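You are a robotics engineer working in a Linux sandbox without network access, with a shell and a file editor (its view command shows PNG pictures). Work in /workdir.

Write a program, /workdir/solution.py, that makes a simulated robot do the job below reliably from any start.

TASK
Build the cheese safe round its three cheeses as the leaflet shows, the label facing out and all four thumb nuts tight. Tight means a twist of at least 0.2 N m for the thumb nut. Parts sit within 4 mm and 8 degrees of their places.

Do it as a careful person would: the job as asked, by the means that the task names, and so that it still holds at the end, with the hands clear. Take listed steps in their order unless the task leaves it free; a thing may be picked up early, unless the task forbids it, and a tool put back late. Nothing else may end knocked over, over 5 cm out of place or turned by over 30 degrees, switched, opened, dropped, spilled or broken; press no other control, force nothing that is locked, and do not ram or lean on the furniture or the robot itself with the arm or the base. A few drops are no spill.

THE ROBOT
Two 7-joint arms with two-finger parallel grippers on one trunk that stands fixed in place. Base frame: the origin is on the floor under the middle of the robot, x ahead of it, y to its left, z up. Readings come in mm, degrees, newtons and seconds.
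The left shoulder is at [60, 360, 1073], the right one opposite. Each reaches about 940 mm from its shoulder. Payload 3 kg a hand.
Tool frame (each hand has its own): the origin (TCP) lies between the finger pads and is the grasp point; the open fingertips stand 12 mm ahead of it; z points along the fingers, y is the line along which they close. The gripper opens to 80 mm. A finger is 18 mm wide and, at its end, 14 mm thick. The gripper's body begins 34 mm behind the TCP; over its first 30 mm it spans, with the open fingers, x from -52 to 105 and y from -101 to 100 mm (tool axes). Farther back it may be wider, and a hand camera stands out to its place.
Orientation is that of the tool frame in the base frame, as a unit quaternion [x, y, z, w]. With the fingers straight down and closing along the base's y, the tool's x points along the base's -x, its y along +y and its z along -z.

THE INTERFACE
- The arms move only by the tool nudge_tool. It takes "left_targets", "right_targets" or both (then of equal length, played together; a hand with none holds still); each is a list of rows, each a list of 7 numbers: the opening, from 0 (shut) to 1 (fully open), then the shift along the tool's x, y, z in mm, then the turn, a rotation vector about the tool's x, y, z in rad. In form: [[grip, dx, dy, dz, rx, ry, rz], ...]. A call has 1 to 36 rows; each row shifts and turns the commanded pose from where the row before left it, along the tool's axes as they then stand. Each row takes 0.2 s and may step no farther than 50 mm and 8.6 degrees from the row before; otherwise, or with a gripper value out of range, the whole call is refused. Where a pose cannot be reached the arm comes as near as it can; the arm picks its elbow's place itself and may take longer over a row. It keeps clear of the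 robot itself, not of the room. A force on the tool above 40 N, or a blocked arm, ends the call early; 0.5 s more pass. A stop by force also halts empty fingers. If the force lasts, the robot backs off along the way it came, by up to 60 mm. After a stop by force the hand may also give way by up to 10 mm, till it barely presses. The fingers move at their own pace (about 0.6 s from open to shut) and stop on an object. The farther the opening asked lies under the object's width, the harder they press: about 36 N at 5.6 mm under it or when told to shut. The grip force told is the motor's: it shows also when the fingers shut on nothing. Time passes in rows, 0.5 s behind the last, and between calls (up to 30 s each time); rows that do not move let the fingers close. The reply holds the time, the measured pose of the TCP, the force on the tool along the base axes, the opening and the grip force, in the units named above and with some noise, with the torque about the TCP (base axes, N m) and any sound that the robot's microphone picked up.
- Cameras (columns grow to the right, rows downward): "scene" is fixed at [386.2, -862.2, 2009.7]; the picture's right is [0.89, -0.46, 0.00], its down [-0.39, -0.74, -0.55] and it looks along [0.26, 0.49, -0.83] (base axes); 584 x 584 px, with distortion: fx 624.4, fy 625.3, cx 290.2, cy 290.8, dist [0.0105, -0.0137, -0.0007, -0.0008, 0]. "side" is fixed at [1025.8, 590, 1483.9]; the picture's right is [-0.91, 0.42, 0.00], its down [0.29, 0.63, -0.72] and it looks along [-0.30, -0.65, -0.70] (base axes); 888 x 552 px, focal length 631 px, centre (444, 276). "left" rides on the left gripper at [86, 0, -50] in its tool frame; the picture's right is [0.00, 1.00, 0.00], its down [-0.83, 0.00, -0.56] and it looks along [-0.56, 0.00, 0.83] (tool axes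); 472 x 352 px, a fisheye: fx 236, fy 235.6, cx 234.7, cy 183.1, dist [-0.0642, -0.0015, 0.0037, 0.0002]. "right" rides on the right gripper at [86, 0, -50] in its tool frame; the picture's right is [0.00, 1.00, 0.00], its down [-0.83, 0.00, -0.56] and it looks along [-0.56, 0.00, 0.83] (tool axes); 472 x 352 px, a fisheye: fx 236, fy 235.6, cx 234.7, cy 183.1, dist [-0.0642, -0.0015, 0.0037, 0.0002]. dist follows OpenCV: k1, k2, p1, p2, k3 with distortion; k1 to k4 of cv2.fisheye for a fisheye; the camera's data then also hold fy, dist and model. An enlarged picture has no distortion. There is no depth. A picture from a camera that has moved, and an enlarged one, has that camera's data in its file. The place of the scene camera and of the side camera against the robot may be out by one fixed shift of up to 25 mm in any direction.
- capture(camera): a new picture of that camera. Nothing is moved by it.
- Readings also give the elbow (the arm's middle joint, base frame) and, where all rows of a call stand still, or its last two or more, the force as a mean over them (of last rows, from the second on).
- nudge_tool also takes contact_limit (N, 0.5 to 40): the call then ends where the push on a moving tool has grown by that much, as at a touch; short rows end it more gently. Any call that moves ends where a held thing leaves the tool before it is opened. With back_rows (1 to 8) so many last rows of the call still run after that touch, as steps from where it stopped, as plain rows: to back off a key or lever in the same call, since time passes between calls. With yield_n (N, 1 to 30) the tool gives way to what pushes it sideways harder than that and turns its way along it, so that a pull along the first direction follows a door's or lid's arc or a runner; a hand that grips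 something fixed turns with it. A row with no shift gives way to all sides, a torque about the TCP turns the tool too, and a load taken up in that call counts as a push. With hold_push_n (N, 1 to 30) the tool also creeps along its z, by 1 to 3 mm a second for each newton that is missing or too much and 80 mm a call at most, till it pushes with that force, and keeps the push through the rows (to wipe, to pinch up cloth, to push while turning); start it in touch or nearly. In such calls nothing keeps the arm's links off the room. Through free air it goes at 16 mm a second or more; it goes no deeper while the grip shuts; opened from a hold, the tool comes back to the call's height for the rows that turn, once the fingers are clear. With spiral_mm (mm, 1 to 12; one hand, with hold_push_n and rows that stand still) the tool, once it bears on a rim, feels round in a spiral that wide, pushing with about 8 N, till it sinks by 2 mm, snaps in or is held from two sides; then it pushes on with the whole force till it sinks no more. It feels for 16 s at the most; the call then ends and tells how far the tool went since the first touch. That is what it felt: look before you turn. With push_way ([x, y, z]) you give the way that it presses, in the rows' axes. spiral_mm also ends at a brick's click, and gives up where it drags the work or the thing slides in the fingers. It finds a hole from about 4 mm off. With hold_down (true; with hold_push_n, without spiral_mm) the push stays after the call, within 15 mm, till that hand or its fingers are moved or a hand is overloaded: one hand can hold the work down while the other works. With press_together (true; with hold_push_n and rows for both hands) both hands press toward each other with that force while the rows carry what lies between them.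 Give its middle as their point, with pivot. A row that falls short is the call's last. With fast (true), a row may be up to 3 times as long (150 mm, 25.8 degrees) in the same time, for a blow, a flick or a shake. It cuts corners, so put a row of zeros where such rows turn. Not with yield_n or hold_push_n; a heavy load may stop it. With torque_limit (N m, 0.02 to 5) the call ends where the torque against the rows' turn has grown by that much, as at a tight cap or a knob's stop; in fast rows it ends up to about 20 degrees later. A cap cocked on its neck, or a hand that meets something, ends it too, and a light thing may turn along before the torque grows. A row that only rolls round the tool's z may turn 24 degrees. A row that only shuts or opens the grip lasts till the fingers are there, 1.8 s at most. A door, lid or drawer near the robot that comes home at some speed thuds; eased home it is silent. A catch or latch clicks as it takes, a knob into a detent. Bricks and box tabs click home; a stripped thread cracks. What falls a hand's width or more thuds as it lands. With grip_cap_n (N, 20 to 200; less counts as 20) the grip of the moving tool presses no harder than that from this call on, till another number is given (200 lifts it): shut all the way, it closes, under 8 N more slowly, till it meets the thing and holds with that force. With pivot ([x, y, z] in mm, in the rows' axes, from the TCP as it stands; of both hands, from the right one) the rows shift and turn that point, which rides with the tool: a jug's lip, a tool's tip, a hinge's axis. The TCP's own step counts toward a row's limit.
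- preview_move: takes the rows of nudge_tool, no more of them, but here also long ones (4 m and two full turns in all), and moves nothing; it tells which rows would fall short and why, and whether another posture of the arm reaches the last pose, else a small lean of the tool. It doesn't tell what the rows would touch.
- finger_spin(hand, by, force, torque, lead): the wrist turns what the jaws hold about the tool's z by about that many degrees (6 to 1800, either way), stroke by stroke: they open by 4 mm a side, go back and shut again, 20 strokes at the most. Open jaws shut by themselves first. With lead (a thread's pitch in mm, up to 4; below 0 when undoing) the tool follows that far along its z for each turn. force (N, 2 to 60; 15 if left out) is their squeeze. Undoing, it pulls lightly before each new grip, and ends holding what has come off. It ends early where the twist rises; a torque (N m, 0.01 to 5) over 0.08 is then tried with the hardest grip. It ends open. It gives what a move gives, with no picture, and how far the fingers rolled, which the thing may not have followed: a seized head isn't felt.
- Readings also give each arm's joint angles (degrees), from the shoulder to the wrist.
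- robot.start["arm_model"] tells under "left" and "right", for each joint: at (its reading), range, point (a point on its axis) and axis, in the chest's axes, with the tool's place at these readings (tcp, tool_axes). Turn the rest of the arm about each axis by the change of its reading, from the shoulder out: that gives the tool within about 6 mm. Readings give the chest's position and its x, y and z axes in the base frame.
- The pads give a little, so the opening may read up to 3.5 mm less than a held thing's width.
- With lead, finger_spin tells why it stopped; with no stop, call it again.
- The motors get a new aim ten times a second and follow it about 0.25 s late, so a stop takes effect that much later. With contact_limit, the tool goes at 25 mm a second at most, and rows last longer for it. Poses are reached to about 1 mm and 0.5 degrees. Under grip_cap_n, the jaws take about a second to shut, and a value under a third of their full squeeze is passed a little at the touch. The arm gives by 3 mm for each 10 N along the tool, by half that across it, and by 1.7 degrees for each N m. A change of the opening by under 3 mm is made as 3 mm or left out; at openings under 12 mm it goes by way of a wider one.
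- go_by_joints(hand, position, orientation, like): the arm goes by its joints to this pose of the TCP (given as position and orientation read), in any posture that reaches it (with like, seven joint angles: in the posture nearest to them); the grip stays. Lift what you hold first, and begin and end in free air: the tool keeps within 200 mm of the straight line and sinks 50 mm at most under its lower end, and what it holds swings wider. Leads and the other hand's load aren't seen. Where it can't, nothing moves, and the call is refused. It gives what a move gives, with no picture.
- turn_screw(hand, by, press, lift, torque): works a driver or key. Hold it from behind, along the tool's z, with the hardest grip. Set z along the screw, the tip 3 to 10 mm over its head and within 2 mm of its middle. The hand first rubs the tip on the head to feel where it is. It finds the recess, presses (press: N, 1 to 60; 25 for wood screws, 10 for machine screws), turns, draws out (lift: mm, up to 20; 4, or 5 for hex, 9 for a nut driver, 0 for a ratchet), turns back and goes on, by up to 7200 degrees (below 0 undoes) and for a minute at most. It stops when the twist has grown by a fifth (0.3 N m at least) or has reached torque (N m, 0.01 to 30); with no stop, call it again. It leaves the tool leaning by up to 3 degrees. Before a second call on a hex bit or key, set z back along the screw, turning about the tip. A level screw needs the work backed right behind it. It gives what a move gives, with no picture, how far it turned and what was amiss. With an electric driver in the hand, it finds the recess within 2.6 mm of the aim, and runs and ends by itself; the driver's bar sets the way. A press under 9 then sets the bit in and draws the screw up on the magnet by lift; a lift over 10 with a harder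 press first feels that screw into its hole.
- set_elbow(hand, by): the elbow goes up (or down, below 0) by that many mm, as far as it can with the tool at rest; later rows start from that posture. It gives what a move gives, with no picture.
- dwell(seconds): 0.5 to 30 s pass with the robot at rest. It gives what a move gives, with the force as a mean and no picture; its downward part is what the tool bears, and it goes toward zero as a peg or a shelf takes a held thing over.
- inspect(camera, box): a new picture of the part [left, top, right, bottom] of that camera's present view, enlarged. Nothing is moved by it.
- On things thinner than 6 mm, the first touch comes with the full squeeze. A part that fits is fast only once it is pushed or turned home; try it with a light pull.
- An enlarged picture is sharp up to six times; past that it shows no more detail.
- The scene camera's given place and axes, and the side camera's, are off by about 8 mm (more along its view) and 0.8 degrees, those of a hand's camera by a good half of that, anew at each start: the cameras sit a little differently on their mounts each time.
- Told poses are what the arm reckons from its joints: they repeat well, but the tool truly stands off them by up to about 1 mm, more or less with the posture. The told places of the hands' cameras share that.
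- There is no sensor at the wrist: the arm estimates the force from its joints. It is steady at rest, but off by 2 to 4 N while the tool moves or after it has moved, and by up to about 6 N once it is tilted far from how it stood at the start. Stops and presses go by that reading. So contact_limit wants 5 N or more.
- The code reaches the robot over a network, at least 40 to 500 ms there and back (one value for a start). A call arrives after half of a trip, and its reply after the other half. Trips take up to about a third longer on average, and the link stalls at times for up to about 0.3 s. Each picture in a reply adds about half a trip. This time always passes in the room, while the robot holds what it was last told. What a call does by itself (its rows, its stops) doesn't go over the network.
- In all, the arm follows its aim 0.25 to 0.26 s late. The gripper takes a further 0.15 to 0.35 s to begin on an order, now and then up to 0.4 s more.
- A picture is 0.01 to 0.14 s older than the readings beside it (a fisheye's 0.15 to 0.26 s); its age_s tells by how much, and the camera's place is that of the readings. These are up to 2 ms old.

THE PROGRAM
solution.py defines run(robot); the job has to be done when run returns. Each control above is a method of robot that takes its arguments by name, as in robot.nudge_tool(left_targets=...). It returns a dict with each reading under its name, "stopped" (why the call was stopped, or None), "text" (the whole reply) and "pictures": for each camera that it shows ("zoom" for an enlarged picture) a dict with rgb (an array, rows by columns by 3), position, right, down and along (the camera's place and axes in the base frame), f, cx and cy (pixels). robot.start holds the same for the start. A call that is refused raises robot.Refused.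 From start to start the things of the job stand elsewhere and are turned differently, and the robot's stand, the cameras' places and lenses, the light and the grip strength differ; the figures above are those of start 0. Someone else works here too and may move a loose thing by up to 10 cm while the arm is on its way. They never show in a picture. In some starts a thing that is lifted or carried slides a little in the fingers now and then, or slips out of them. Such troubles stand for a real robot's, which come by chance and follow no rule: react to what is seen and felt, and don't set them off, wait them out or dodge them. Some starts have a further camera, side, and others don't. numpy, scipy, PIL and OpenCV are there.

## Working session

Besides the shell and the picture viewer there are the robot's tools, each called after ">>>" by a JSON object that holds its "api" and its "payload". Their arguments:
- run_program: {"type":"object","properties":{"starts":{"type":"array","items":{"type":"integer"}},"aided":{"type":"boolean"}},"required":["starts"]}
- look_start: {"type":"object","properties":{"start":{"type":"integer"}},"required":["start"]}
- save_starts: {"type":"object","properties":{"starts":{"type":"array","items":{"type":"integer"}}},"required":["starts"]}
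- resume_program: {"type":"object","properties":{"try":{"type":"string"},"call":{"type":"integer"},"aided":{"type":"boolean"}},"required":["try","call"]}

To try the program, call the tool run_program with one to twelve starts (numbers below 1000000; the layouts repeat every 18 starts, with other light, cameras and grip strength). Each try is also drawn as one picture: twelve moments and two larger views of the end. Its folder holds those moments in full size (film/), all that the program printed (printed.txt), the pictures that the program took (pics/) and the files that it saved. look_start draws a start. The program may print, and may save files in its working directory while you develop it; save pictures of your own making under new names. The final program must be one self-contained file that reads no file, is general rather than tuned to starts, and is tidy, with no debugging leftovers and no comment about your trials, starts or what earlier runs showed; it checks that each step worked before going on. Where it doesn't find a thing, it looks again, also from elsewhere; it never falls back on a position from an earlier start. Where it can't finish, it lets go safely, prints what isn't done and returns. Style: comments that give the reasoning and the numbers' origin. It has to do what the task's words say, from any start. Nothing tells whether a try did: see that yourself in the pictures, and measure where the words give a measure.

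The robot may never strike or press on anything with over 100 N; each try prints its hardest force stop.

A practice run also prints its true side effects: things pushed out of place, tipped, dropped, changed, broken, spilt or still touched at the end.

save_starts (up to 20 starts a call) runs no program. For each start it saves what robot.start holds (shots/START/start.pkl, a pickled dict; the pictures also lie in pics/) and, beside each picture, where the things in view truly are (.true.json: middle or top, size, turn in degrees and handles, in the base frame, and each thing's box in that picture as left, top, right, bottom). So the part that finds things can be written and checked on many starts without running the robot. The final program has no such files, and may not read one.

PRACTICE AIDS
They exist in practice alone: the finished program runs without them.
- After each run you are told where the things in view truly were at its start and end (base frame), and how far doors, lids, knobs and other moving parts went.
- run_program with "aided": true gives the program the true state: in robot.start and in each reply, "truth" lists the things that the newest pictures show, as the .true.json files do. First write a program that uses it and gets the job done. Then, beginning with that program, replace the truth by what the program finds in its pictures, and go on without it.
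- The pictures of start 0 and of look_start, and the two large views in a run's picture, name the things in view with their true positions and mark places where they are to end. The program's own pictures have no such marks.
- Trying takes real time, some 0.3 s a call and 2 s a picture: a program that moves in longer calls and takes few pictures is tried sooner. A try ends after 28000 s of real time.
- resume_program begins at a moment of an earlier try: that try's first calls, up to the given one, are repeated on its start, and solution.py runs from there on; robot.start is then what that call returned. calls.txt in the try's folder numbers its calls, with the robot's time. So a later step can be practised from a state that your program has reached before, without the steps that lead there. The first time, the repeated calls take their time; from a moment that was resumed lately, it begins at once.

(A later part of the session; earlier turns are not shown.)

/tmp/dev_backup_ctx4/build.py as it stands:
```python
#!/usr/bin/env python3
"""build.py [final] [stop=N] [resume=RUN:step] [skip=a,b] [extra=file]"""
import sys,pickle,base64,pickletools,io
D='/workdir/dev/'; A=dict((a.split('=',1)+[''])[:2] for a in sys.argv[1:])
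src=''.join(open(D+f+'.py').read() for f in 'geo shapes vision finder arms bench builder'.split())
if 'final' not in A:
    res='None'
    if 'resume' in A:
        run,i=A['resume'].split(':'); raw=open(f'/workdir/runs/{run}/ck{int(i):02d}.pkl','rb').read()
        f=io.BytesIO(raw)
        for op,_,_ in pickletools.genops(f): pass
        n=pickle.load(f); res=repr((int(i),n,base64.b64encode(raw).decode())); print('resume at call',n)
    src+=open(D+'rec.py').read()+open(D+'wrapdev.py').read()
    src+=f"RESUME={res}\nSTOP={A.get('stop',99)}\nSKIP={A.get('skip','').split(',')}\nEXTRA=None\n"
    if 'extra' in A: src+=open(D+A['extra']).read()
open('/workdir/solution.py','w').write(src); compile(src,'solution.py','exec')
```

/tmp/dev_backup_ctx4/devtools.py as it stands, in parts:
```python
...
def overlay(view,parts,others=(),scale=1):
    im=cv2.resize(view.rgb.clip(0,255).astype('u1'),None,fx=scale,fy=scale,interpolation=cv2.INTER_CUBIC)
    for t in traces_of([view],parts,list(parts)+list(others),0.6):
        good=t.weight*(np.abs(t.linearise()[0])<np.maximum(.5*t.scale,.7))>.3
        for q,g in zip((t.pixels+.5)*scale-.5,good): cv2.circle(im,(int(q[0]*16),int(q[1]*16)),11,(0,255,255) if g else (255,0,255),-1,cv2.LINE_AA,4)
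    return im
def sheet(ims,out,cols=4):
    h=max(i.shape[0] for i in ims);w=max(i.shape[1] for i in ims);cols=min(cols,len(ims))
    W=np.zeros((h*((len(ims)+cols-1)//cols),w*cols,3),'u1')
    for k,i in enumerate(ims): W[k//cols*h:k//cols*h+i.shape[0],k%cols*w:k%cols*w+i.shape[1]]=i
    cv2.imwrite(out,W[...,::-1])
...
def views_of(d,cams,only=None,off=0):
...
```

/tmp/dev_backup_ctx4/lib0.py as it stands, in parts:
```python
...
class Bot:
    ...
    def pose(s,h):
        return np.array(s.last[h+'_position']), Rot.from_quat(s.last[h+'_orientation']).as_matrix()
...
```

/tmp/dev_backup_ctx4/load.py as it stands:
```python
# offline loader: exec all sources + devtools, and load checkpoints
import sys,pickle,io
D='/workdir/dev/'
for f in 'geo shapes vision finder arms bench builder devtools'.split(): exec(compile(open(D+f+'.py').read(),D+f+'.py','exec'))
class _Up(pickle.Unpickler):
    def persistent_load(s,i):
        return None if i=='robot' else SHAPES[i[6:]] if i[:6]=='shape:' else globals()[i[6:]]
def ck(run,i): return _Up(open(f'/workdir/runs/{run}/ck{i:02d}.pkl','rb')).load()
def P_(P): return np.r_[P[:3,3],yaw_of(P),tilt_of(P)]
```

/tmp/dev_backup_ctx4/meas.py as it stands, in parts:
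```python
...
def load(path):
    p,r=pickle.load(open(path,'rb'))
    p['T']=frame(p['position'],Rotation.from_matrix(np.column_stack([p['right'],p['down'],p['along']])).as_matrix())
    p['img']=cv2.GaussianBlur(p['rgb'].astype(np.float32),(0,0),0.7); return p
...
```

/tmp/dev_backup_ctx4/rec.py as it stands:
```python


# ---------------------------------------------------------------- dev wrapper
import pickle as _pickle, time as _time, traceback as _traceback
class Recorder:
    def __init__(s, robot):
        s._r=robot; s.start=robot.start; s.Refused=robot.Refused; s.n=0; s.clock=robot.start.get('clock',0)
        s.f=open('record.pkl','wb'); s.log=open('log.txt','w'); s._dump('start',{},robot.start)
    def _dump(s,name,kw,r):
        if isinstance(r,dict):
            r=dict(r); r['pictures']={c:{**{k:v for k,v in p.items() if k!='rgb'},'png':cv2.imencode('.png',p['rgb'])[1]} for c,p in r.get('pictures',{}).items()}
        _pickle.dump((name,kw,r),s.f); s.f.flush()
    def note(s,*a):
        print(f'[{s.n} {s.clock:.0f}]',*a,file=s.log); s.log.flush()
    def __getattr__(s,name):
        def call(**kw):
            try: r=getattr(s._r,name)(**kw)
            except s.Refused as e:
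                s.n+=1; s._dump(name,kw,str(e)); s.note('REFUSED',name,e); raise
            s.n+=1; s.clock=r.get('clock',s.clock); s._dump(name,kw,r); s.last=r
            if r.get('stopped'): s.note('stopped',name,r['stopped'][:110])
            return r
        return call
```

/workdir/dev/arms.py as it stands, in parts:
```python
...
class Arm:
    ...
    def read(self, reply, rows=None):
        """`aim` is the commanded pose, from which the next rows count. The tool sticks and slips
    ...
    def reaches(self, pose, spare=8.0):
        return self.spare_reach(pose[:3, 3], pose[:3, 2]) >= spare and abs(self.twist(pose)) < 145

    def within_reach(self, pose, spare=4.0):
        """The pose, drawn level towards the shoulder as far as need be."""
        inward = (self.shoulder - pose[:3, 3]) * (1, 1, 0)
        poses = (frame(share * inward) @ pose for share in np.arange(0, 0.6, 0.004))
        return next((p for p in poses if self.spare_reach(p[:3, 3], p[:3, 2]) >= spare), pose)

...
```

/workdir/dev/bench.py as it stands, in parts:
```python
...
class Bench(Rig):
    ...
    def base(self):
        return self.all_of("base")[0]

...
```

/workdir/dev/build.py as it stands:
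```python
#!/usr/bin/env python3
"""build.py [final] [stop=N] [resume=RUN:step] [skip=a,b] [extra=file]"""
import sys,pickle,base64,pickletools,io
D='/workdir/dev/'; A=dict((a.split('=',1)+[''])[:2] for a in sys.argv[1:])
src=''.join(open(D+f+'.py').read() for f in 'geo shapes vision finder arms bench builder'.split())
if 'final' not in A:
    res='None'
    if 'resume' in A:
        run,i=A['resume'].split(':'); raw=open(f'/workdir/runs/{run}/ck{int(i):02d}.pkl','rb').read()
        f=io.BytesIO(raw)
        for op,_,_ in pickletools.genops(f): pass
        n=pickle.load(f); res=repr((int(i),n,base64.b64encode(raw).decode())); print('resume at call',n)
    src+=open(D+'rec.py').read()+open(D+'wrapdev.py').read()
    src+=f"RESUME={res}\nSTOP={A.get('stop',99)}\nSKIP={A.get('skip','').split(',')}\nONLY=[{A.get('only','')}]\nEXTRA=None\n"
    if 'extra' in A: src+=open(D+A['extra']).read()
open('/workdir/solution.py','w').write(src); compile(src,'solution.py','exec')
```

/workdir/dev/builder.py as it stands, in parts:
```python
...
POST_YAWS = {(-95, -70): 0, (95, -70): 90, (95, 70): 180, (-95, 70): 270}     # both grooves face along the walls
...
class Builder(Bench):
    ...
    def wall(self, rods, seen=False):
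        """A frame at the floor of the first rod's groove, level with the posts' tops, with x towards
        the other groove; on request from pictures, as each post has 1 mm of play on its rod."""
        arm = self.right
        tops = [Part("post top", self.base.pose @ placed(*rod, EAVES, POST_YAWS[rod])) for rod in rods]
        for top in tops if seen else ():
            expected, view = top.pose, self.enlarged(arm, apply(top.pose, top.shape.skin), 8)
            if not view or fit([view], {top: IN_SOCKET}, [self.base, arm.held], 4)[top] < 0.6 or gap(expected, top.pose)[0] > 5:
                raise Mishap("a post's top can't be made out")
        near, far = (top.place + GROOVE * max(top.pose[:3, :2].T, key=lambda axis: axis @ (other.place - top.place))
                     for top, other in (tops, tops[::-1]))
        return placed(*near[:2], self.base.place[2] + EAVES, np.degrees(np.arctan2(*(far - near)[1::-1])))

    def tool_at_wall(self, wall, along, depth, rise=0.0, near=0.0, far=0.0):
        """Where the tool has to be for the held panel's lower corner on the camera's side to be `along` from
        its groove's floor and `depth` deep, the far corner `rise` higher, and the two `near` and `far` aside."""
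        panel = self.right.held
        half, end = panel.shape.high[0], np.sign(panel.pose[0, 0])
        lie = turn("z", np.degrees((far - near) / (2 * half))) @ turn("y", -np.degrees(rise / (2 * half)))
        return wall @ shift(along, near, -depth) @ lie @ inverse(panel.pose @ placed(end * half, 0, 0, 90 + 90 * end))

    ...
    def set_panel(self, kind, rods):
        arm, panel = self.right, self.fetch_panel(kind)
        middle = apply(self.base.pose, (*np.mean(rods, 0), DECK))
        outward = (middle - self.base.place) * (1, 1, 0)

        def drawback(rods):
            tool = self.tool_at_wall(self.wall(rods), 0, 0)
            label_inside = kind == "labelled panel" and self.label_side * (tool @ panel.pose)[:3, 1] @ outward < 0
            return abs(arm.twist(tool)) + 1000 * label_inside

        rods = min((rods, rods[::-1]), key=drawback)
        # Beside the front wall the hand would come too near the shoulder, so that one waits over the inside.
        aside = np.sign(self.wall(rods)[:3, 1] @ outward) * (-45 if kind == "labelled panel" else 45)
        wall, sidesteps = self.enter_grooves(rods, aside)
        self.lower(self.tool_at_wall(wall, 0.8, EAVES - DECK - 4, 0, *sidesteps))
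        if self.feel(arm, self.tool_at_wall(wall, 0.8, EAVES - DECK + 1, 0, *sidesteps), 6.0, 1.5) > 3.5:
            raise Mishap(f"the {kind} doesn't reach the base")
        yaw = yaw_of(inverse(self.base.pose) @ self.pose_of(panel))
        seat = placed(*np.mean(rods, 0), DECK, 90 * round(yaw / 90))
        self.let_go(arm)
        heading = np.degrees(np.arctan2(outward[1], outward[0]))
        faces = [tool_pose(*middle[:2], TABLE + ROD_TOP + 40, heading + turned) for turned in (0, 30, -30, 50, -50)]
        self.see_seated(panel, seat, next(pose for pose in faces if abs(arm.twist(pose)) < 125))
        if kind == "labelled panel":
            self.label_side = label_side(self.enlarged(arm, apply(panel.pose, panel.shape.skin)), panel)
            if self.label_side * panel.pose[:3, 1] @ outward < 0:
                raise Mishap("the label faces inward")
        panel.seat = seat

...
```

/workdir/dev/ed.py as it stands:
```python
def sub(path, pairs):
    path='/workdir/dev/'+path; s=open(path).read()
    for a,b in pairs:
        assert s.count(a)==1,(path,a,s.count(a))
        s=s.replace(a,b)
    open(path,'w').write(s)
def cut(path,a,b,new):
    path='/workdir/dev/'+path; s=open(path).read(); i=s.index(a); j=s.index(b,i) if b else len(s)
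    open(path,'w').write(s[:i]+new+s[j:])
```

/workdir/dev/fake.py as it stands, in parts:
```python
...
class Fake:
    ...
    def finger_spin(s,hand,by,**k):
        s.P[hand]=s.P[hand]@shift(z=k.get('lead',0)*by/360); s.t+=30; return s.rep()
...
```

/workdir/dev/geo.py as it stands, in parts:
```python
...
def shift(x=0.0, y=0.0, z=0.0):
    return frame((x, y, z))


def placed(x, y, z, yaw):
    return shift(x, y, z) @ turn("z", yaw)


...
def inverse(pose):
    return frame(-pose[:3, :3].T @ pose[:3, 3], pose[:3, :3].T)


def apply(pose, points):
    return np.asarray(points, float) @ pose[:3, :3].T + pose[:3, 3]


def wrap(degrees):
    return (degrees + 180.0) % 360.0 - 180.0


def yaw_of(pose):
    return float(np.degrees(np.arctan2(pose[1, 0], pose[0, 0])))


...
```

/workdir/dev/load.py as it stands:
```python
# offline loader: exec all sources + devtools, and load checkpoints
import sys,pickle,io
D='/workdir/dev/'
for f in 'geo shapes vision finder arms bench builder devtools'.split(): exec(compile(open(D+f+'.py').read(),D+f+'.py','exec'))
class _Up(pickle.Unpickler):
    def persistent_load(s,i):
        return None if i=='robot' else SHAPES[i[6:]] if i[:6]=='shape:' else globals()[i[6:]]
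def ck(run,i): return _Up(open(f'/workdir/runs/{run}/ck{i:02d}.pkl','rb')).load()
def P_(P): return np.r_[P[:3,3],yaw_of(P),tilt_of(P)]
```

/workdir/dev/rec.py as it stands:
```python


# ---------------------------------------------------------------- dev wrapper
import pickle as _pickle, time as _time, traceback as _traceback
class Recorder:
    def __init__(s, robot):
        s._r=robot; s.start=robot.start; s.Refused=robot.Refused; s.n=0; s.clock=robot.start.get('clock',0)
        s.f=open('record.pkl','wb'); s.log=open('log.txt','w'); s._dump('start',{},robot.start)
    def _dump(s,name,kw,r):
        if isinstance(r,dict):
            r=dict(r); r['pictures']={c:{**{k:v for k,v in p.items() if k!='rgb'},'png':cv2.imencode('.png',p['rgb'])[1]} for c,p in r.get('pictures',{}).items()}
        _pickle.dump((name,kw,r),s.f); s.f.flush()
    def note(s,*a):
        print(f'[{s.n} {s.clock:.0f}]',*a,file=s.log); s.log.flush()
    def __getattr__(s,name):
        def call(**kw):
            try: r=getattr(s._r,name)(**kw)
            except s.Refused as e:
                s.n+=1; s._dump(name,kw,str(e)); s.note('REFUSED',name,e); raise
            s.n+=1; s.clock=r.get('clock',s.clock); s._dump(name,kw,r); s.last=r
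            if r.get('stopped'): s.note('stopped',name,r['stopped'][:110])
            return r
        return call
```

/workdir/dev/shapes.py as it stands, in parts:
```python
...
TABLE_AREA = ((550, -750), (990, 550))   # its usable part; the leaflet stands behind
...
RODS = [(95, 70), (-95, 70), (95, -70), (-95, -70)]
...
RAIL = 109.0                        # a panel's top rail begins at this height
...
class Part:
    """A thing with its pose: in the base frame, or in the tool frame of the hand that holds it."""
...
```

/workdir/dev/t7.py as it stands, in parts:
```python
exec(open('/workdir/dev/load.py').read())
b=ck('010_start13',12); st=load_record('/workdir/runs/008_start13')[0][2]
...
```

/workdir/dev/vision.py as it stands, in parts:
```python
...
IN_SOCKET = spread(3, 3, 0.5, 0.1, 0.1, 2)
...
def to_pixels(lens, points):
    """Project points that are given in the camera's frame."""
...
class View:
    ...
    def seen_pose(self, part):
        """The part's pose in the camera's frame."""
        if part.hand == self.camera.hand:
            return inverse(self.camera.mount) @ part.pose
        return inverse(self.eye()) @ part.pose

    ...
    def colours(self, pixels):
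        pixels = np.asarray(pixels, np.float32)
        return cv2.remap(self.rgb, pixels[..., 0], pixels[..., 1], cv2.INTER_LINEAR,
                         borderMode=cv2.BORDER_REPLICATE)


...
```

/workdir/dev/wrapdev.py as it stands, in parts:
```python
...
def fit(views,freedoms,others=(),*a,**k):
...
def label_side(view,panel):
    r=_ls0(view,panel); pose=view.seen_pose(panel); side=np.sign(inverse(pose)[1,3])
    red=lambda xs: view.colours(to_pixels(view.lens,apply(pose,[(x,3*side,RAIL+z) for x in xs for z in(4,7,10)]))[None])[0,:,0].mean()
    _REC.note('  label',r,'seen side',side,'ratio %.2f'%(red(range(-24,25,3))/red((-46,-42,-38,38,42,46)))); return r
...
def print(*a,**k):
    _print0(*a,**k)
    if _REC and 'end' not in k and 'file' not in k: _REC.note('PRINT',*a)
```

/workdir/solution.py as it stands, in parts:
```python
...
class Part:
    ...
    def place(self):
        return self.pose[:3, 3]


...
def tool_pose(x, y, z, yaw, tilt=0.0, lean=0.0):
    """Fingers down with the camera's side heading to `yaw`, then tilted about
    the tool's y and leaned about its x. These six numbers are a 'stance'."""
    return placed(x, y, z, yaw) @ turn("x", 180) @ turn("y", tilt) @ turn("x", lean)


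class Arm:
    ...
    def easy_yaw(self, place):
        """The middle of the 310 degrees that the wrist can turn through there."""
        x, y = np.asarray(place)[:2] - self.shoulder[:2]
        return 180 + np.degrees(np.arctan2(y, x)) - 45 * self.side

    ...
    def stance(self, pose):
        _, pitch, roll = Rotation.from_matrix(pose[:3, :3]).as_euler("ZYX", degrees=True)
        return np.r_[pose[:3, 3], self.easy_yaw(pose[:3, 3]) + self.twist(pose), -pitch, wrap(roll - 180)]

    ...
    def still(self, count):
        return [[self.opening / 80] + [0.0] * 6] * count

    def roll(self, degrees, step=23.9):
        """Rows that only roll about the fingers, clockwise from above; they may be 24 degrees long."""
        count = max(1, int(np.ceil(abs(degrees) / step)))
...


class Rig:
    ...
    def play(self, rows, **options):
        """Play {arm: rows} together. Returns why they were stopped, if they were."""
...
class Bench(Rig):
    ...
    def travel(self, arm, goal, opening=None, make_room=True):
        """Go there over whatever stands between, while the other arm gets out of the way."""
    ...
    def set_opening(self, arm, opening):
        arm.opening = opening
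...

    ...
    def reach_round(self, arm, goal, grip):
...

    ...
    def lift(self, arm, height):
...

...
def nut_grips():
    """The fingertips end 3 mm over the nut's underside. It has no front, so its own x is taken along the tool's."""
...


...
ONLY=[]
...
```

```bash
cd /workdir; python3 - <<'E'
exec(open('/workdir/dev/ed.py').read())
sub('arms.py',[('''    def within_reach(self''','''    def is_at_ease(self, pose):
        """Neither nearly stretched nor near the upright."""
        return self.reaches(pose, 15) and np.linalg.norm((pose[:3, 3] - self.shoulder)[:2]) > 575

    def within_reach(self''')])
sub('bench.py',[('''            if ((points > TABLE_AREA[0]) & (points < TABLE_AREA[1])).all() and things.query(points)[0].min() > 18 \\
                    and arm.reaches(pose, 15) and np.linalg.norm(pose[:3, 3] - arm.shoulder) > 580:
''','''            on_table = ((points > TABLE_AREA[0]) & (points < TABLE_AREA[1])).all()
            if on_table and things.query(points)[0].min() > 18 and arm.is_at_ease(pose):
''')])
sub('builder.py',[('''        # Beside the front wall the hand would come too near the shoulder, so that one waits over the inside.
        aside = np.sign(self.wall(rods)[:3, 1] @ outward) * (-45 if kind == "labelled panel" else 45)
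''','''        # The panel is measured beside its slot: outside, against the table, where the arm allows that.
        aside = 45 * np.sign(self.wall(rods)[:3, 1] @ outward)
        if not arm.is_at_ease(self.tool_at_wall(self.wall(rods), 1, -36, 0, aside, aside)):
            aside = -aside
''')])
E
cat > /tmp/pt.py <<'E'
exec(open('/workdir/dev/load.py').read())
import re
rng=np.random.default_rng(0)
for run in ('012_start11','012_start3','012_start5','012_start0','012_start1'):
    log=open(f'/workdir/runs/{run}/log.txt').read()
    b=ck(run,12); cams={'right':b.right.camera}
    calls=[(int(m[1]),np.array(m[2].split(),float)) for m in re.finditer(r'\[(\d+) \d+\]\s+fit post\s+sup \S+ d \[.*?\] at \[(.*?)\]',log[log.index('===== 12'):])]
    calls=list(zip(calls[::2],calls[1::2]))[:4]
    V=views_of(f'/workdir/runs/{run}',cams,only={c[0][0]-k for c in calls for k in(0,1)})
    for pair in calls:
        for k,(c,at) in enumerate(pair):
            v=V[c-1+k]; rod=min(RODS,key=lambda r:np.linalg.norm(apply(b.base.pose,(*r,0))[:2]-at[:2]))
            nom=placed(*at[:2],884,yaw_of(b.base.pose)+POST_YAWS[rod]); out=[]
            for d in [(0,0),(3,0),(-3,0),(0,3),(0,-3),(2.5,2.5),(-2.5,-2.5)]:
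                top=Part('post top',shift(*d)@nom); s=fit([v],{top:IN_SOCKET},[b.base],4)[top]; out.append((s,*(top.place-nom[:3,3])[:2],wrap(yaw_of(top.pose)-yaw_of(nom))))
            out=np.array(out); print(run,c,k,'sup',out[:,0].round(2),'med',np.median(out[:,1:],0),'maxdev',np.abs(out[:,1:3]-np.median(out[:,1:3],0)).max().round(2))
E
python3 /tmp/pt.py; dev/lg 012_start11 15 16 150 | grep -n "fit labelled"
```

```text
012_start11 258 0 sup [1. 1. 1. 1. 1. 1. 1.] med [ 0.35 -0.18 -0.82] maxdev 0.0
012_start11 258 1 sup [1. 1. 1. 1. 1. 1. 1.] med [-0.07 -0.12 -0.58] maxdev 0.08
012_start11 289 0 sup [1. 1. 1. 1. 1. 1. 1.] med [-0.27 -0.38 -0.51] maxdev 0.01
012_start11 289 1 sup [0.98 0.98 0.98 0.98 0.98 0.98 0.98] med [-0.01  0.17  0.08] maxdev 0.06
012_start11 328 0 sup [0.99 0.99 0.99 0.99 0.99 0.99 0.99] med [-0.21 -0.08  0.04] maxdev 0.01
012_start11 328 1 sup [0.99 0.98 0.99 0.99 0.98 0.99 0.98] med [ 0.23 -0.1   1.09] maxdev 0.07
012_start11 359 0 sup [1. 1. 1. 1. 1. 1. 1.] med [ 0.23  0.23 -0.08] maxdev 0.01
012_start11 359 1 sup [0.99 0.99 0.99 0.99 0.99 1.   0.99] med [-0.28 -0.06 -1.56] maxdev 0.09
012_start3 241 0 sup [1. 1. 1. 1. 1. 1. 1.] med [-0.04  0.47  0.06] maxdev 0.08
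012_start3 241 1 sup [1. 1. 1. 1. 1. 1. 1.] med [ 0.42 -0.15  0.13] maxdev 0.01
012_start3 272 0 sup [0.97 0.97 0.98 0.98 0.97 0.97 0.98] med [ 0.68  0.27 -0.15] maxdev 0.06
012_start3 272 1 sup [0.99 0.99 0.99 0.99 0.99 0.99 0.99] med [-0.01 -0.03  0.08] maxdev 0.01
012_start3 306 0 sup [0.98 0.97 0.97 0.98 0.98 0.98 0.98] med [ 0.69 -0.3   0.08] maxdev 0.06
012_start3 306 1 sup [0.99 0.99 0.99 0.99 0.99 0.99 0.99] med [-0.02 -0.05 -0.59] maxdev 0.01
012_start3 329 0 sup [1. 1. 1. 1. 1. 1. 1.] med [ 0.76 -0.34 -0.27] maxdev 0.06
012_start3 329 1 sup [0.99 0.99 0.99 0.99 0.99 0.99 1.  ] med [ 0.06 -0.12 -0.22] maxdev 0.01
012_start5 270 0 sup [1. 1. 1. 1. 1. 1. 1.] med [-0.19  0.74 -0.22] maxdev 0.1
012_start5 270 1 sup [0.98 0.98 0.98 0.98 0.98 0.98 0.98] med [ 0.14 -0.07 -0.36] maxdev 0.0
012_start5 305 0 sup [1. 1. 1. 1. 1. 1. 1.] med [ 0.22  0.11 -0.61] maxdev 0.06
012_start5 305 1 sup [0.92 0.92 0.92 0.92 0.92 0.92 0.92] med [-0.2 -0.2  0.6] maxdev 0.04
012_start5 324 0 sup [0.99 0.99 0.99 0.99 0.99 0.99 0.99] med [0.32 0.18 3.04] maxdev 0.06
012_start5 324 1 sup [0.99 0.99 0.99 0.99 0.99 0.99 0.99] med [ 0.06 -0.13 -2.1 ] maxdev 0.01
012_start5 345 0 sup [0.99 0.99 0.99 0.99 0.99 0.99 0.99] med [0.39 0.18 2.66] maxdev 0.05
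012_start5 345 1 sup [0.97 0.97 0.97 0.97 0.97 0.97 0.97] med [ 0.03 -0.1  -1.32] maxdev 0.01
012_start0 407 0 sup [1. 1. 1. 1. 1. 1. 1.] med [-0.15 -0.26  0.02] maxdev 0.09
012_start0 407 1 sup [0.96 0.96 0.96 0.96 0.96 0.96 0.96] med [ 0.39 -0.46 -0.26] maxdev 0.01
012_start0 438 0 sup [0.96 0.96 0.96 0.96 0.96 0.96 0.96] med [-0.49 -0.14 -0.17] maxdev 0.1
012_start0 438 1 sup [0.99 0.98 0.98 0.99 0.99 0.99 0.99] med [-0.43 -0.7   0.02] maxdev 0.01
012_start0 469 0 sup [0.99 0.99 0.98 0.99 0.99 0.98 0.98] med [-0.41 -0.07  0.  ] maxdev 0.15
012_start0 469 1 sup [0.95 0.95 0.95 0.95 0.95 0.95 0.95] med [-0.51  0.27 -0.01] maxdev 0.01
012_start0 497 0 sup [0. 0. 0. 0. 0. 0. 0.] med [0. 0. 0.] maxdev 3.0
012_start0 497 1 sup [0.97 0.97 0.97 0.97 0.97 0.97 0.97] med [ 0.07  0.09 -0.81] maxdev 0.01
012_start1 269 0 sup [0.96 0.96 0.96 0.96 0.96 0.96 0.96] med [ 0.58 -0.27  0.04] maxdev 0.0
012_start1 269 1 sup [1. 1. 1. 1. 1. 1. 1.] med [-0.05  0.17 -0.02] maxdev 0.08
012_start1 285 0 sup [0.96 0.96 0.96 0.96 0.96 0.96 0.96] med [ 0.22 -0.14  4.98] maxdev 0.01
012_start1 285 1 sup [0.   0.   0.   0.   0.   0.   0.75] med [0. 0. 0.] maxdev 5.48
3:[340 451] fit labelled panel sup 0.78 d [-5.57 -2.46 0.17 -0.05 0.03 0.26] at [783.03 123.3 747.92 143.07 0.06]
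11:[349 465] fit labelled panel sup 0.73 d [ 4.38 0.71 -0.06 -0.11 -0.3 -0.02] at [559.57 -15.85 789.07 89.82 0.55]
31:[369 495] fit labelled panel sup 0.69 d [-0.17 -0.62 1.19 0.47 0.03 -0.26] at [ 607.36 -436.79 761.36 -94.97 0.47]
```

```bash
cd /workdir; sed -i 's/\[self.base, arm.held\], 4)\[top\] < 0.6/[self.base, arm.held], 4)[top] < 0.7/' dev/builder.py; cat > /tmp/lb.py <<'E'
exec(open('/workdir/dev/load.py').read())
b=ck('012_start11',15); cams={'right':b.right.camera,'left':b.left.camera}
V=views_of('/workdir/runs/012_start11',cams,only={340,346,347,348,349,369}); print(list(V))
ks=sorted(V); ims=[]
def ratio(view,panel):
    pose=view.seen_pose(panel); side=np.sign(inverse(pose)[1,3])
    red=lambda xs: view.colours(to_pixels(view.lens,apply(pose,[(x,3*side,RAIL+z) for x in xs for z in(4,7,10)]))[None])[0,:,0].mean()
    return side,red(range(-24,25,3))/red((-46,-42,-38,38,42,46))
for k,P in ((ks[1],placed(559.57,-15.85,789.07,89.82)),(369,placed(607.36,-436.79,761.36,-94.97))):
    p=Part('labelled panel',P); print(ratio(V[k],p),label_side(V[k],p)); ims.append(overlay(V[k],[p]))
sheet(ims,'/tmp/a.png')
E
python3 /tmp/lb.py
```

```text
[340, 347, 349, 369]
(np.float64(1.0), np.float32(2.4883668)) 1.0
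(np.float64(-1.0), np.float32(0.98095053)) 1.0
```

View /tmp/a.png

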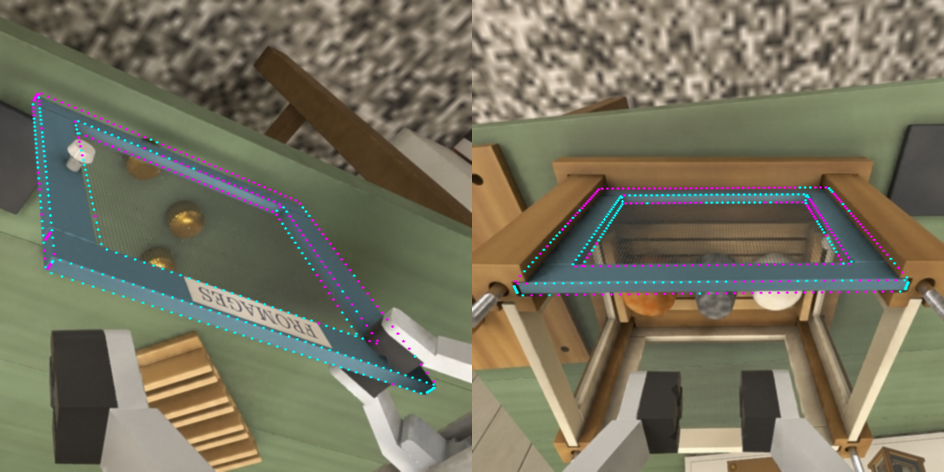

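```bash
cd /workdir; cat > dev/x3.py <<'E'
def EXTRA(b,S):
    if S not in ONLY: return
    arm=b.right; R=b.robot; N=R.note; nut=b.in_work
    N('===== 21 extra')
    g=nut_grips()[0]; yaw=arm.easy_yaw(nut.place)+100
    b.travel(arm,tool_pose(*nut.place[:2],nut.place[2]+60,yaw),38); b.reach_round(arm,tool_pose(*nut.place[:2],nut.place[2]+15,yaw),g)
    if S==ONLY[0]:
        for tq in (.25,.4):
            r=R.finger_spin(hand='right',by=90,force=15,torque=tq,lead=1.0); arm.read(r)
            N('SPIN',tq,r['stopped'],arm.stance(arm.pose),{k:v for k,v in r.items() if k[:4] not in ('left','ches','text','pict','righ')})
    else:
        b.set_opening(arm,0)
        for k in range(14):
            b.play({arm:arm.roll(1.5)+arm.still(2)})
        for k in range(4):
            b.play({arm:arm.roll(10,2)+arm.still(2)})
    b.set_opening(arm,38); b.lift(arm,40)
E
dev/build.py "skip=goat cheese,ashed cheese,washed cheese,long panel,short panel,labelled panel" only=22,23 extra=x3.py; tail -30 solution.py | head -8
```

```text
        if STOP>50: b.stand_down(); print('DONE %.0f'%robot.clock)
    except Exception as e:
        robot.note('EXC',_traceback.format_exc()); print('\nFAILED',name,repr(e))
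        b.stand_down()
_print0=print
def print(*a,**k):
    _print0(*a,**k)
    if _REC and 'end' not in k and 'file' not in k: _REC.note('PRINT',*a)
```

>>> {"api": "run_program", "payload": {"starts": [18,19,20,21,22,23]}}

```text
start 18: the program ran to its end; ended at 278 s after 187 calls; force stops 0; side effects: none; picture: runs/014_start18/film.png
truly, at the start (base frame, mm): cheese safe base middle [801.0, -130.0, 823.0], turned -88.0 degrees; grooved post middle [770.0, 196.0, 805.0], turned -58.0 degrees; grooved post middle [627.0, 131.0, 805.0], turned 57.0 degrees; grooved post middle [747.0, 125.0, 805.0], turned -6.0 degrees; grooved post middle [639.0, 236.0, 805.0], turned -154.0 degrees; slatted rack middle [616.0, -448.0, 754.0], turned -92.0 degrees; goat cheese middle [641.0, -193.0, 763.0], turned -89.0 degrees; ashed cheese middle [642.0, -268.0, 772.0], turned -89.0 degrees; washed cheese middle [639.0, -118.0, 766.0], turned -89.0 degrees; long gauze panel middle [864.0, 286.0, 810.0], turned 9.0 degrees; short gauze panel middle [872.0, 235.0, 810.0], turned 9.0 degrees; short gauze panel middle [880.0, 184.0, 810.0], turned 9.0 degrees; labelled gauze panel middle [888.0, 127.0, 810.0], turned 9.0 degrees; cheese safe roof middle [832.0, -442.0, 757.0], turned -101.0 degrees; thumb nut middle [620.0, -21.0, 749.0], turned -112.0 degrees; thumb nut middle [599.0, 32.0, 749.0], turned -76.0 degrees
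truly, at the end (base frame, mm): cheese safe base middle [687.0, -451.0, 823.0], turned -90.0 degrees; grooved post middle [846.0, 201.0, 772.0], turned -81.0 degrees; grooved post middle [757.0, -546.0, 819.0], turned 90.0 degrees; grooved post middle [747.0, 125.0, 805.0], turned -6.0 degrees; grooved post middle [639.0, 236.0, 805.0], turned -154.0 degrees; slatted rack middle [686.0, -452.0, 768.0], turned -90.0 degrees; goat cheese middle [689.0, -400.0, 780.0], turned -90.0 degrees; ashed cheese middle [686.0, -448.0, 782.0], turned 172.0 degrees; washed cheese middle [688.0, -503.0, 783.0], turned -91.0 degrees; long gauze panel middle [864.0, 286.0, 810.0], turned 9.0 degrees; short gauze panel middle [872.0, 235.0, 810.0], turned 9.0 degrees; short gauze panel middle [882.0, 178.0, 809.0], turned 9.0 degrees; labelled gauze panel middle [888.0, 127.0, 810.0], turned 9.0 degrees; cheese safe roof middle [680.0, -690.0, 757.0], turned -180.0 degrees; thumb nut middle [620.0, -21.0, 749.0], turned -112.0 degrees; thumb nut middle [599.0, 32.0, 749.0], turned -76.0 degrees
0 look round 16; 1 clear the roof out of the way 30; 2 bring the base within reach 0; 3 rack 22; 4 slide the base to the work place 15; 5 goat cheese 21; Starting the step again: stopped in row 4 (right hand): the held thing left the tool; the commanded pose is now the measured one.
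6 ashed cheese 69; 7 washed cheese 23; 8 post 1 35; Starting the step again: stopped in row 5 (left hand): the held thing left the tool; the commanded pose is now the measured one.

FAILED post 2 Failure('the post is not to be found')

start 19: the program ran to its end; ended at 1561 s after 807 calls; force stops 0; side effects: none; picture: runs/014_start19/film.png
truly, at the start (base frame, mm): cheese safe base middle [798.0, -55.0, 823.0], turned -90.0 degrees; grooved post middle [616.0, 107.0, 805.0], turned -80.0 degrees; grooved post middle [681.0, 173.0, 805.0], turned 122.0 degrees; grooved post middle [631.0, 244.0, 805.0], turned -39.0 degrees; grooved post middle [694.0, 360.0, 805.0], turned 169.0 degrees; slatted rack middle [645.0, -477.0, 754.0], turned -111.0 degrees; goat cheese middle [621.0, -172.0, 763.0], turned -88.0 degrees; ashed cheese middle [624.0, -247.0, 772.0], turned -88.0 degrees; washed cheese middle [618.0, -97.0, 766.0], turned -88.0 degrees; long gauze panel middle [863.0, 317.0, 810.0], turned -20.0 degrees; short gauze panel middle [845.0, 268.0, 810.0], turned -20.0 degrees; short gauze panel middle [828.0, 219.0, 810.0], turned -20.0 degrees; labelled gauze panel middle [808.0, 164.0, 810.0], turned -20.0 degrees; cheese safe roof middle [851.0, -362.0, 757.0], turned -77.0 degrees; thumb nut middle [596.0, -27.0, 749.0], turned -92.0 degrees; thumb nut middle [590.0, 47.0, 749.0], turned -59.0 degrees
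truly, at the end (base frame, mm): cheese safe base middle [678.0, -431.0, 823.0], turned -92.0 degrees; grooved post middle [745.0, -529.0, 819.0], turned 90.0 degrees; grooved post middle [605.0, -524.0, 819.0], turned -2.0 degrees; grooved post middle [610.0, -334.0, 819.0], turned -91.0 degrees; grooved post middle [750.0, -339.0, 819.0], turned 180.0 degrees; slatted rack middle [676.0, -432.0, 768.0], turned -92.0 degrees; goat cheese middle [680.0, -381.0, 780.0], turned -92.0 degrees; ashed cheese middle [678.0, -430.0, 789.0], turned -91.0 degrees; washed cheese middle [676.0, -485.0, 783.0], turned -92.0 degrees; long gauze panel middle [748.0, -433.0, 822.0], turned -91.0 degrees; short gauze panel middle [680.0, -336.0, 822.0], turned 178.0 degrees; short gauze panel middle [674.0, -527.0, 822.0], turned 178.0 degrees; labelled gauze panel middle [601.0, -428.0, 822.0], turned -92.0 degrees; cheese safe roof middle [678.0, -432.0, 901.0], turned -92.0 degrees; thumb nut middle [750.0, -338.0, 903.0], turned 72.0 degrees; thumb nut middle [608.0, -272.0, 757.0], turned 3.0 degrees
0 look round 20; 1 clear the roof out of the way 35; 2 bring the base within reach 0; 3 rack 25; 4 slide the base to the work place 22; 5 goat cheese 24; 6 ashed cheese 27; 7 washed cheese 25; 8 post 1 53; 9 post 2 68; Starting the step again: the post doesn't go in.
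10 post 3 148; 11 post 4 56; 12 long panel 56; 13 short panel 60; 14 short panel 62; 15 labelled panel 57; 16 roof 34; 17 nut 1 114; 18 nut 2 110; Starting the step again: stopped in row 13 (right hand): the held thing left the tool; the commanded pose is now the measured one.
Starting the step again: the nut can't be made out from close by.
Starting the step again: the nut can't be made out from close by.
Starting the step again: the nut can't be made out from close by.
Starting the step again: the nut can't be made out from close by.
Starting the step again: the nut can't be made out from close by.

FAILED nut 3 Failure('it went wrong six times')

start 20: the program ran to its end; ended at 1071 s after 620 calls; force stops 0; side effects: safe nut on the floor; picture: runs/014_start20/film.png
truly, at the start (base frame, mm): cheese safe base middle [817.0, -90.0, 823.0], turned -93.0 degrees; grooved post middle [682.0, 125.0, 805.0], turned -95.0 degrees; grooved post middle [719.0, 208.0, 805.0], turned 103.0 degrees; grooved post middle [605.0, 259.0, 805.0], turned 19.0 degrees; grooved post middle [773.0, 374.0, 805.0], turned 141.0 degrees; slatted rack middle [644.0, -400.0, 754.0], turned -90.0 degrees; goat cheese middle [621.0, -164.0, 763.0], turned -96.0 degrees; ashed cheese middle [613.0, -239.0, 772.0], turned -96.0 degrees; washed cheese middle [629.0, -90.0, 766.0], turned -96.0 degrees; long gauze panel middle [881.0, 273.0, 810.0], turned -25.0 degrees; short gauze panel middle [859.0, 226.0, 810.0], turned -25.0 degrees; short gauze panel middle [838.0, 178.0, 810.0], turned -25.0 degrees; labelled gauze panel middle [814.0, 126.0, 810.0], turned -25.0 degrees; cheese safe roof middle [839.0, -368.0, 757.0], turned -74.0 degrees; thumb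 nut middle [612.0, -1.0, 749.0], turned -82.0 degrees; thumb nut middle [594.0, 101.0, 749.0], turned -92.0 degrees
truly, at the end (base frame, mm): cheese safe base middle [681.0, -442.0, 823.0], turned -95.0 degrees; grooved post middle [743.0, -544.0, 819.0], turned 85.0 degrees; grooved post middle [759.0, -354.0, 819.0], turned 173.0 degrees; grooved post middle [620.0, -340.0, 819.0], turned -96.0 degrees; grooved post middle [603.0, -530.0, 819.0], turned -5.0 degrees; slatted rack middle [680.0, -443.0, 768.0], turned -95.0 degrees; goat cheese middle [684.0, -391.0, 780.0], turned -95.0 degrees; ashed cheese middle [681.0, -441.0, 789.0], turned -96.0 degrees; washed cheese middle [676.0, -495.0, 783.0], turned -96.0 degrees; long gauze panel middle [750.0, -449.0, 822.0], turned -95.0 degrees; short gauze panel middle [689.0, -346.0, 822.0], turned 175.0 degrees; short gauze panel middle [673.0, -538.0, 822.0], turned 174.0 degrees; labelled gauze panel middle [605.0, -435.0, 822.0], turned -95.0 degrees; cheese safe roof middle [681.0, -443.0, 901.0], turned -96.0 degrees; thumb nut middle [612.0, -1.0, 749.0], turned -82.0 degrees; thumb nut middle [821.0, -613.0, 13.0], turned 40.0 degrees
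0 look round 18; Starting the step again: stopped in row 6 (right hand): the held thing left the tool; the commanded pose is now the measured one.
1 clear the roof out of the way 57; 2 bring the base within reach 0; 3 rack 21; 4 slide the base to the work place 16; 5 goat cheese 23; 6 ashed cheese 20; 7 washed cheese 23; 8 post 1 34; 9 post 2 59; 10 post 3 54; 11 post 4 48; 12 long panel 53; 13 short panel 57; 14 short panel 58; 15 labelled panel 53; 16 roof 32; Starting the step again: stopped in row 4 (right hand): the held thing left the tool; the commanded pose is now the measured one.
Starting the step again: stopped in row 11 (right hand): the held thing left the tool; the commanded pose is now the measured one.
17 nut 1 235; Starting the step again: the nut can't be made out from close by.

FAILED nut 2 Failure('the nut is not to be found')

start 21: the program ran to its end; ended at 1230 s after 614 calls; force stops 0; side effects: none; picture: runs/014_start21/film.png
truly, at the start (base frame, mm): cheese safe base middle [839.0, -75.0, 823.0], turned -70.0 degrees; grooved post middle [593.0, 106.0, 805.0], turned -66.0 degrees; grooved post middle [704.0, 159.0, 805.0], turned 63.0 degrees; grooved post middle [590.0, 171.0, 805.0], turned -11.0 degrees; grooved post middle [675.0, 240.0, 805.0], turned 156.0 degrees; slatted rack middle [659.0, -440.0, 754.0], turned -94.0 degrees; goat cheese middle [619.0, -204.0, 763.0], turned -96.0 degrees; ashed cheese middle [611.0, -279.0, 772.0], turned -96.0 degrees; washed cheese middle [626.0, -130.0, 766.0], turned -96.0 degrees; long gauze panel middle [833.0, 321.0, 810.0], turned 4.0 degrees; short gauze panel middle [837.0, 269.0, 810.0], turned 4.0 degrees; short gauze panel middle [841.0, 217.0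, 810.0], turned 4.0 degrees; labelled gauze panel middle [845.0, 160.0, 810.0], turned 4.0 degrees; cheese safe roof middle [851.0, -442.0, 757.0], turned -104.0 degrees; thumb nut middle [604.0, 0.0, 749.0], turned -58.0 degrees; thumb nut middle [593.0, -51.0, 749.0], turned -67.0 degrees
truly, at the end (base frame, mm): cheese safe base middle [672.0, -453.0, 823.0], turned -93.0 degrees; grooved post middle [748.0, -362.0, 819.0], turned 177.0 degrees; grooved post middle [596.0, -545.0, 819.0], turned -3.0 degrees; grooved post middle [737.0, -552.0, 819.0], turned 87.0 degrees; grooved post middle [607.0, -354.0, 819.0], turned -93.0 degrees; slatted rack middle [671.0, -454.0, 768.0], turned -93.0 degrees; goat cheese middle [676.0, -402.0, 780.0], turned -93.0 degrees; ashed cheese middle [674.0, -452.0, 789.0], turned -93.0 degrees; washed cheese middle [670.0, -505.0, 783.0], turned -93.0 degrees; long gauze panel middle [743.0, -458.0, 822.0], turned -93.0 degrees; short gauze panel middle [666.0, -549.0, 822.0], turned 177.0 degrees; short gauze panel middle [678.0, -358.0, 822.0], turned 177.0 degrees; labelled gauze panel middle [596.0, -450.0, 822.0], turned -93.0 degrees; cheese safe roof middle [672.0, -453.0, 901.0], turned -93.0 degrees; thumb nut middle [748.0, -362.0, 903.0], turned 89.0 degrees; thumb nut middle [737.0, -552.0, 903.0], turned 2.0 degrees
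0 look round 16; 1 clear the roof out of the way 30; 2 bring the base within reach 14; 3 rack 28; 4 slide the base to the work place 16; 5 goat cheese 19; 6 ashed cheese 24; 7 washed cheese 19; 8 post 1 48; 9 post 2 34; 10 post 3 49; 11 post 4 56; 12 long panel 59; 13 short panel 60; 14 short panel 52; 15 labelled panel 57; 16 roof 31; Starting the step again: the nut doesn't come tight.
17 nut 1 183; 18 nut 2 111; Starting the step again: the nut doesn't come tight.
19 nut 3 152; Starting the step again: the nut doesn't come tight.
20 nut 4 168; DONE 1230

start 22: the program ran to its end; ended at 939 s after 406 calls; force stops 0; side effects: none; picture: runs/014_start22/film.png
truly, at the start (base frame, mm): cheese safe base middle [819.0, -106.0, 823.0], turned -85.0 degrees; grooved post middle [667.0, 81.0, 805.0], turned -71.0 degrees; grooved post middle [643.0, 143.0, 805.0], turned 111.0 degrees; grooved post middle [595.0, 253.0, 805.0], turned -18.0 degrees; grooved post middle [603.0, 200.0, 805.0], turned 175.0 degrees; slatted rack middle [632.0, -469.0, 754.0], turned -81.0 degrees; goat cheese middle [655.0, -180.0, 763.0], turned -93.0 degrees; ashed cheese middle [651.0, -255.0, 772.0], turned -93.0 degrees; washed cheese middle [660.0, -105.0, 766.0], turned -93.0 degrees; long gauze panel middle [799.0, 309.0, 810.0], turned 32.0 degrees; short gauze panel middle [827.0, 265.0, 810.0], turned 32.0 degrees; short gauze panel middle [855.0, 221.0, 810.0], turned 32.0 degrees; labelled gauze panel middle [885.0, 172.0, 810.0], turned 32.0 degrees; cheese safe roof middle [845.0, -432.0, 757.0], turned -73.0 degrees; thumb nut middle [624.0, -1.0, 749.0], turned -89.0 degrees; thumb nut middle [589.0, 94.0, 749.0], turned -68.0 degrees
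truly, at the end (base frame, mm): cheese safe base middle [676.0, -447.0, 823.0], turned -91.0 degrees; grooved post middle [604.0, -541.0, 819.0], turned -1.0 degrees; grooved post middle [744.0, -543.0, 819.0], turned 89.0 degrees; grooved post middle [607.0, -351.0, 819.0], turned -91.0 degrees; grooved post middle [748.0, -353.0, 819.0], turned 180.0 degrees; slatted rack middle [675.0, -448.0, 768.0], turned -91.0 degrees; goat cheese middle [655.0, -180.0, 763.0], turned -93.0 degrees; ashed cheese middle [651.0, -255.0, 772.0], turned -93.0 degrees; washed cheese middle [660.0, -105.0, 766.0], turned -93.0 degrees; long gauze panel middle [799.0, 309.0, 810.0], turned 32.0 degrees; short gauze panel middle [827.0, 265.0, 810.0], turned 32.0 degrees; short gauze panel middle [855.0, 221.0, 810.0], turned 32.0 degrees; labelled gauze panel middle [885.0, 172.0, 810.0], turned 32.0 degrees; cheese safe roof middle [677.0, -447.0, 901.0], turned -91.0 degrees; thumb nut middle [604.0, -541.0, 903.0], turned 70.0 degrees; thumb nut middle [607.0, -351.0, 903.0], turned 14.0 degrees
0 look round 19; 1 clear the roof out of the way 33; 2 bring the base within reach 0; 3 rack 23; 4 slide the base to the work place 17; 8 post 1 43; 9 post 2 54; 10 post 3 44; 11 post 4 52; 16 roof 30; Starting the step again: the nut doesn't come tight.
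17 nut 1 165; Starting the step again: the nut doesn't come tight.
18 nut 2 183; Starting the step again: the nut doesn't sit right.
19 nut 3 141; 20 nut 4 103; DONE 938

start 23: the program ran to its end; ended at 1023 s after 481 calls; force stops 0; side effects: none; picture: runs/014_start23/film.png
truly, at the start (base frame, mm): cheese safe base middle [812.0, -137.0, 823.0], turned -98.0 degrees; grooved post middle [653.0, 123.0, 805.0], turned -115.0 degrees; grooved post middle [687.0, 187.0, 805.0], turned 81.0 degrees; grooved post middle [738.0, 275.0, 805.0], turned 11.0 degrees; grooved post middle [741.0, 352.0, 805.0], turned -152.0 degrees; slatted rack middle [648.0, -477.0, 754.0], turned -103.0 degrees; goat cheese middle [631.0, -170.0, 763.0], turned -95.0 degrees; ashed cheese middle [624.0, -245.0, 772.0], turned -95.0 degrees; washed cheese middle [638.0, -95.0, 766.0], turned -95.0 degrees; long gauze panel middle [850.0, 229.0, 810.0], turned 25.0 degrees; short gauze panel middle [872.0, 182.0, 810.0], turned 25.0 degrees; short gauze panel middle [894.0, 135.0, 810.0], turned 25.0 degrees; labelled gauze panel middle [918.0, 82.0, 810.0], turned 25.0 degrees; cheese safe roof middle [845.0, -411.0, 757.0], turned -85.0 degrees; thumb nut middle [622.0, -15.0, 749.0], turned -64.0 degrees; thumb nut middle [735.0, 132.0, 749.0], turned -107.0 degrees
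truly, at the end (base frame, mm): cheese safe base middle [683.0, -434.0, 823.0], turned -95.0 degrees; grooved post middle [745.0, -534.0, 819.0], turned 85.0 degrees; grooved post middle [606.0, -523.0, 819.0], turned -5.0 degrees; grooved post middle [621.0, -334.0, 819.0], turned -94.0 degrees; grooved post middle [761.0, -345.0, 819.0], turned 175.0 degrees; slatted rack middle [682.0, -435.0, 768.0], turned -95.0 degrees; goat cheese middle [631.0, -170.0, 763.0], turned -95.0 degrees; ashed cheese middle [624.0, -245.0, 772.0], turned -95.0 degrees; washed cheese middle [638.0, -95.0, 766.0], turned -95.0 degrees; long gauze panel middle [850.0, 229.0, 810.0], turned 25.0 degrees; short gauze panel middle [872.0, 182.0, 810.0], turned 25.0 degrees; short gauze panel middle [894.0, 135.0, 810.0], turned 25.0 degrees; labelled gauze panel middle [918.0, 82.0, 810.0], turned 25.0 degrees; cheese safe roof middle [683.0, -435.0, 901.0], turned -95.0 degrees; thumb nut middle [745.0, -535.0, 903.0], turned 105.0 degrees; thumb nut middle [605.0, -523.0, 903.0], turned -146.0 degrees
0 look round 18; 1 clear the roof out of the way 32; 2 bring the base within reach 0; 3 rack 23; 4 slide the base to the work place 16; 8 post 1 54; 9 post 2 53; 10 post 3 53; Starting the step again: the post doesn't go in.
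11 post 4 113; 16 roof 28; 17 nut 1 110; Starting the step again: the nut doesn't come tight.
18 nut 2 172; Starting the step again: the nut doesn't come tight.
19 nut 3 188; 20 nut 4 122; DONE 1023
```

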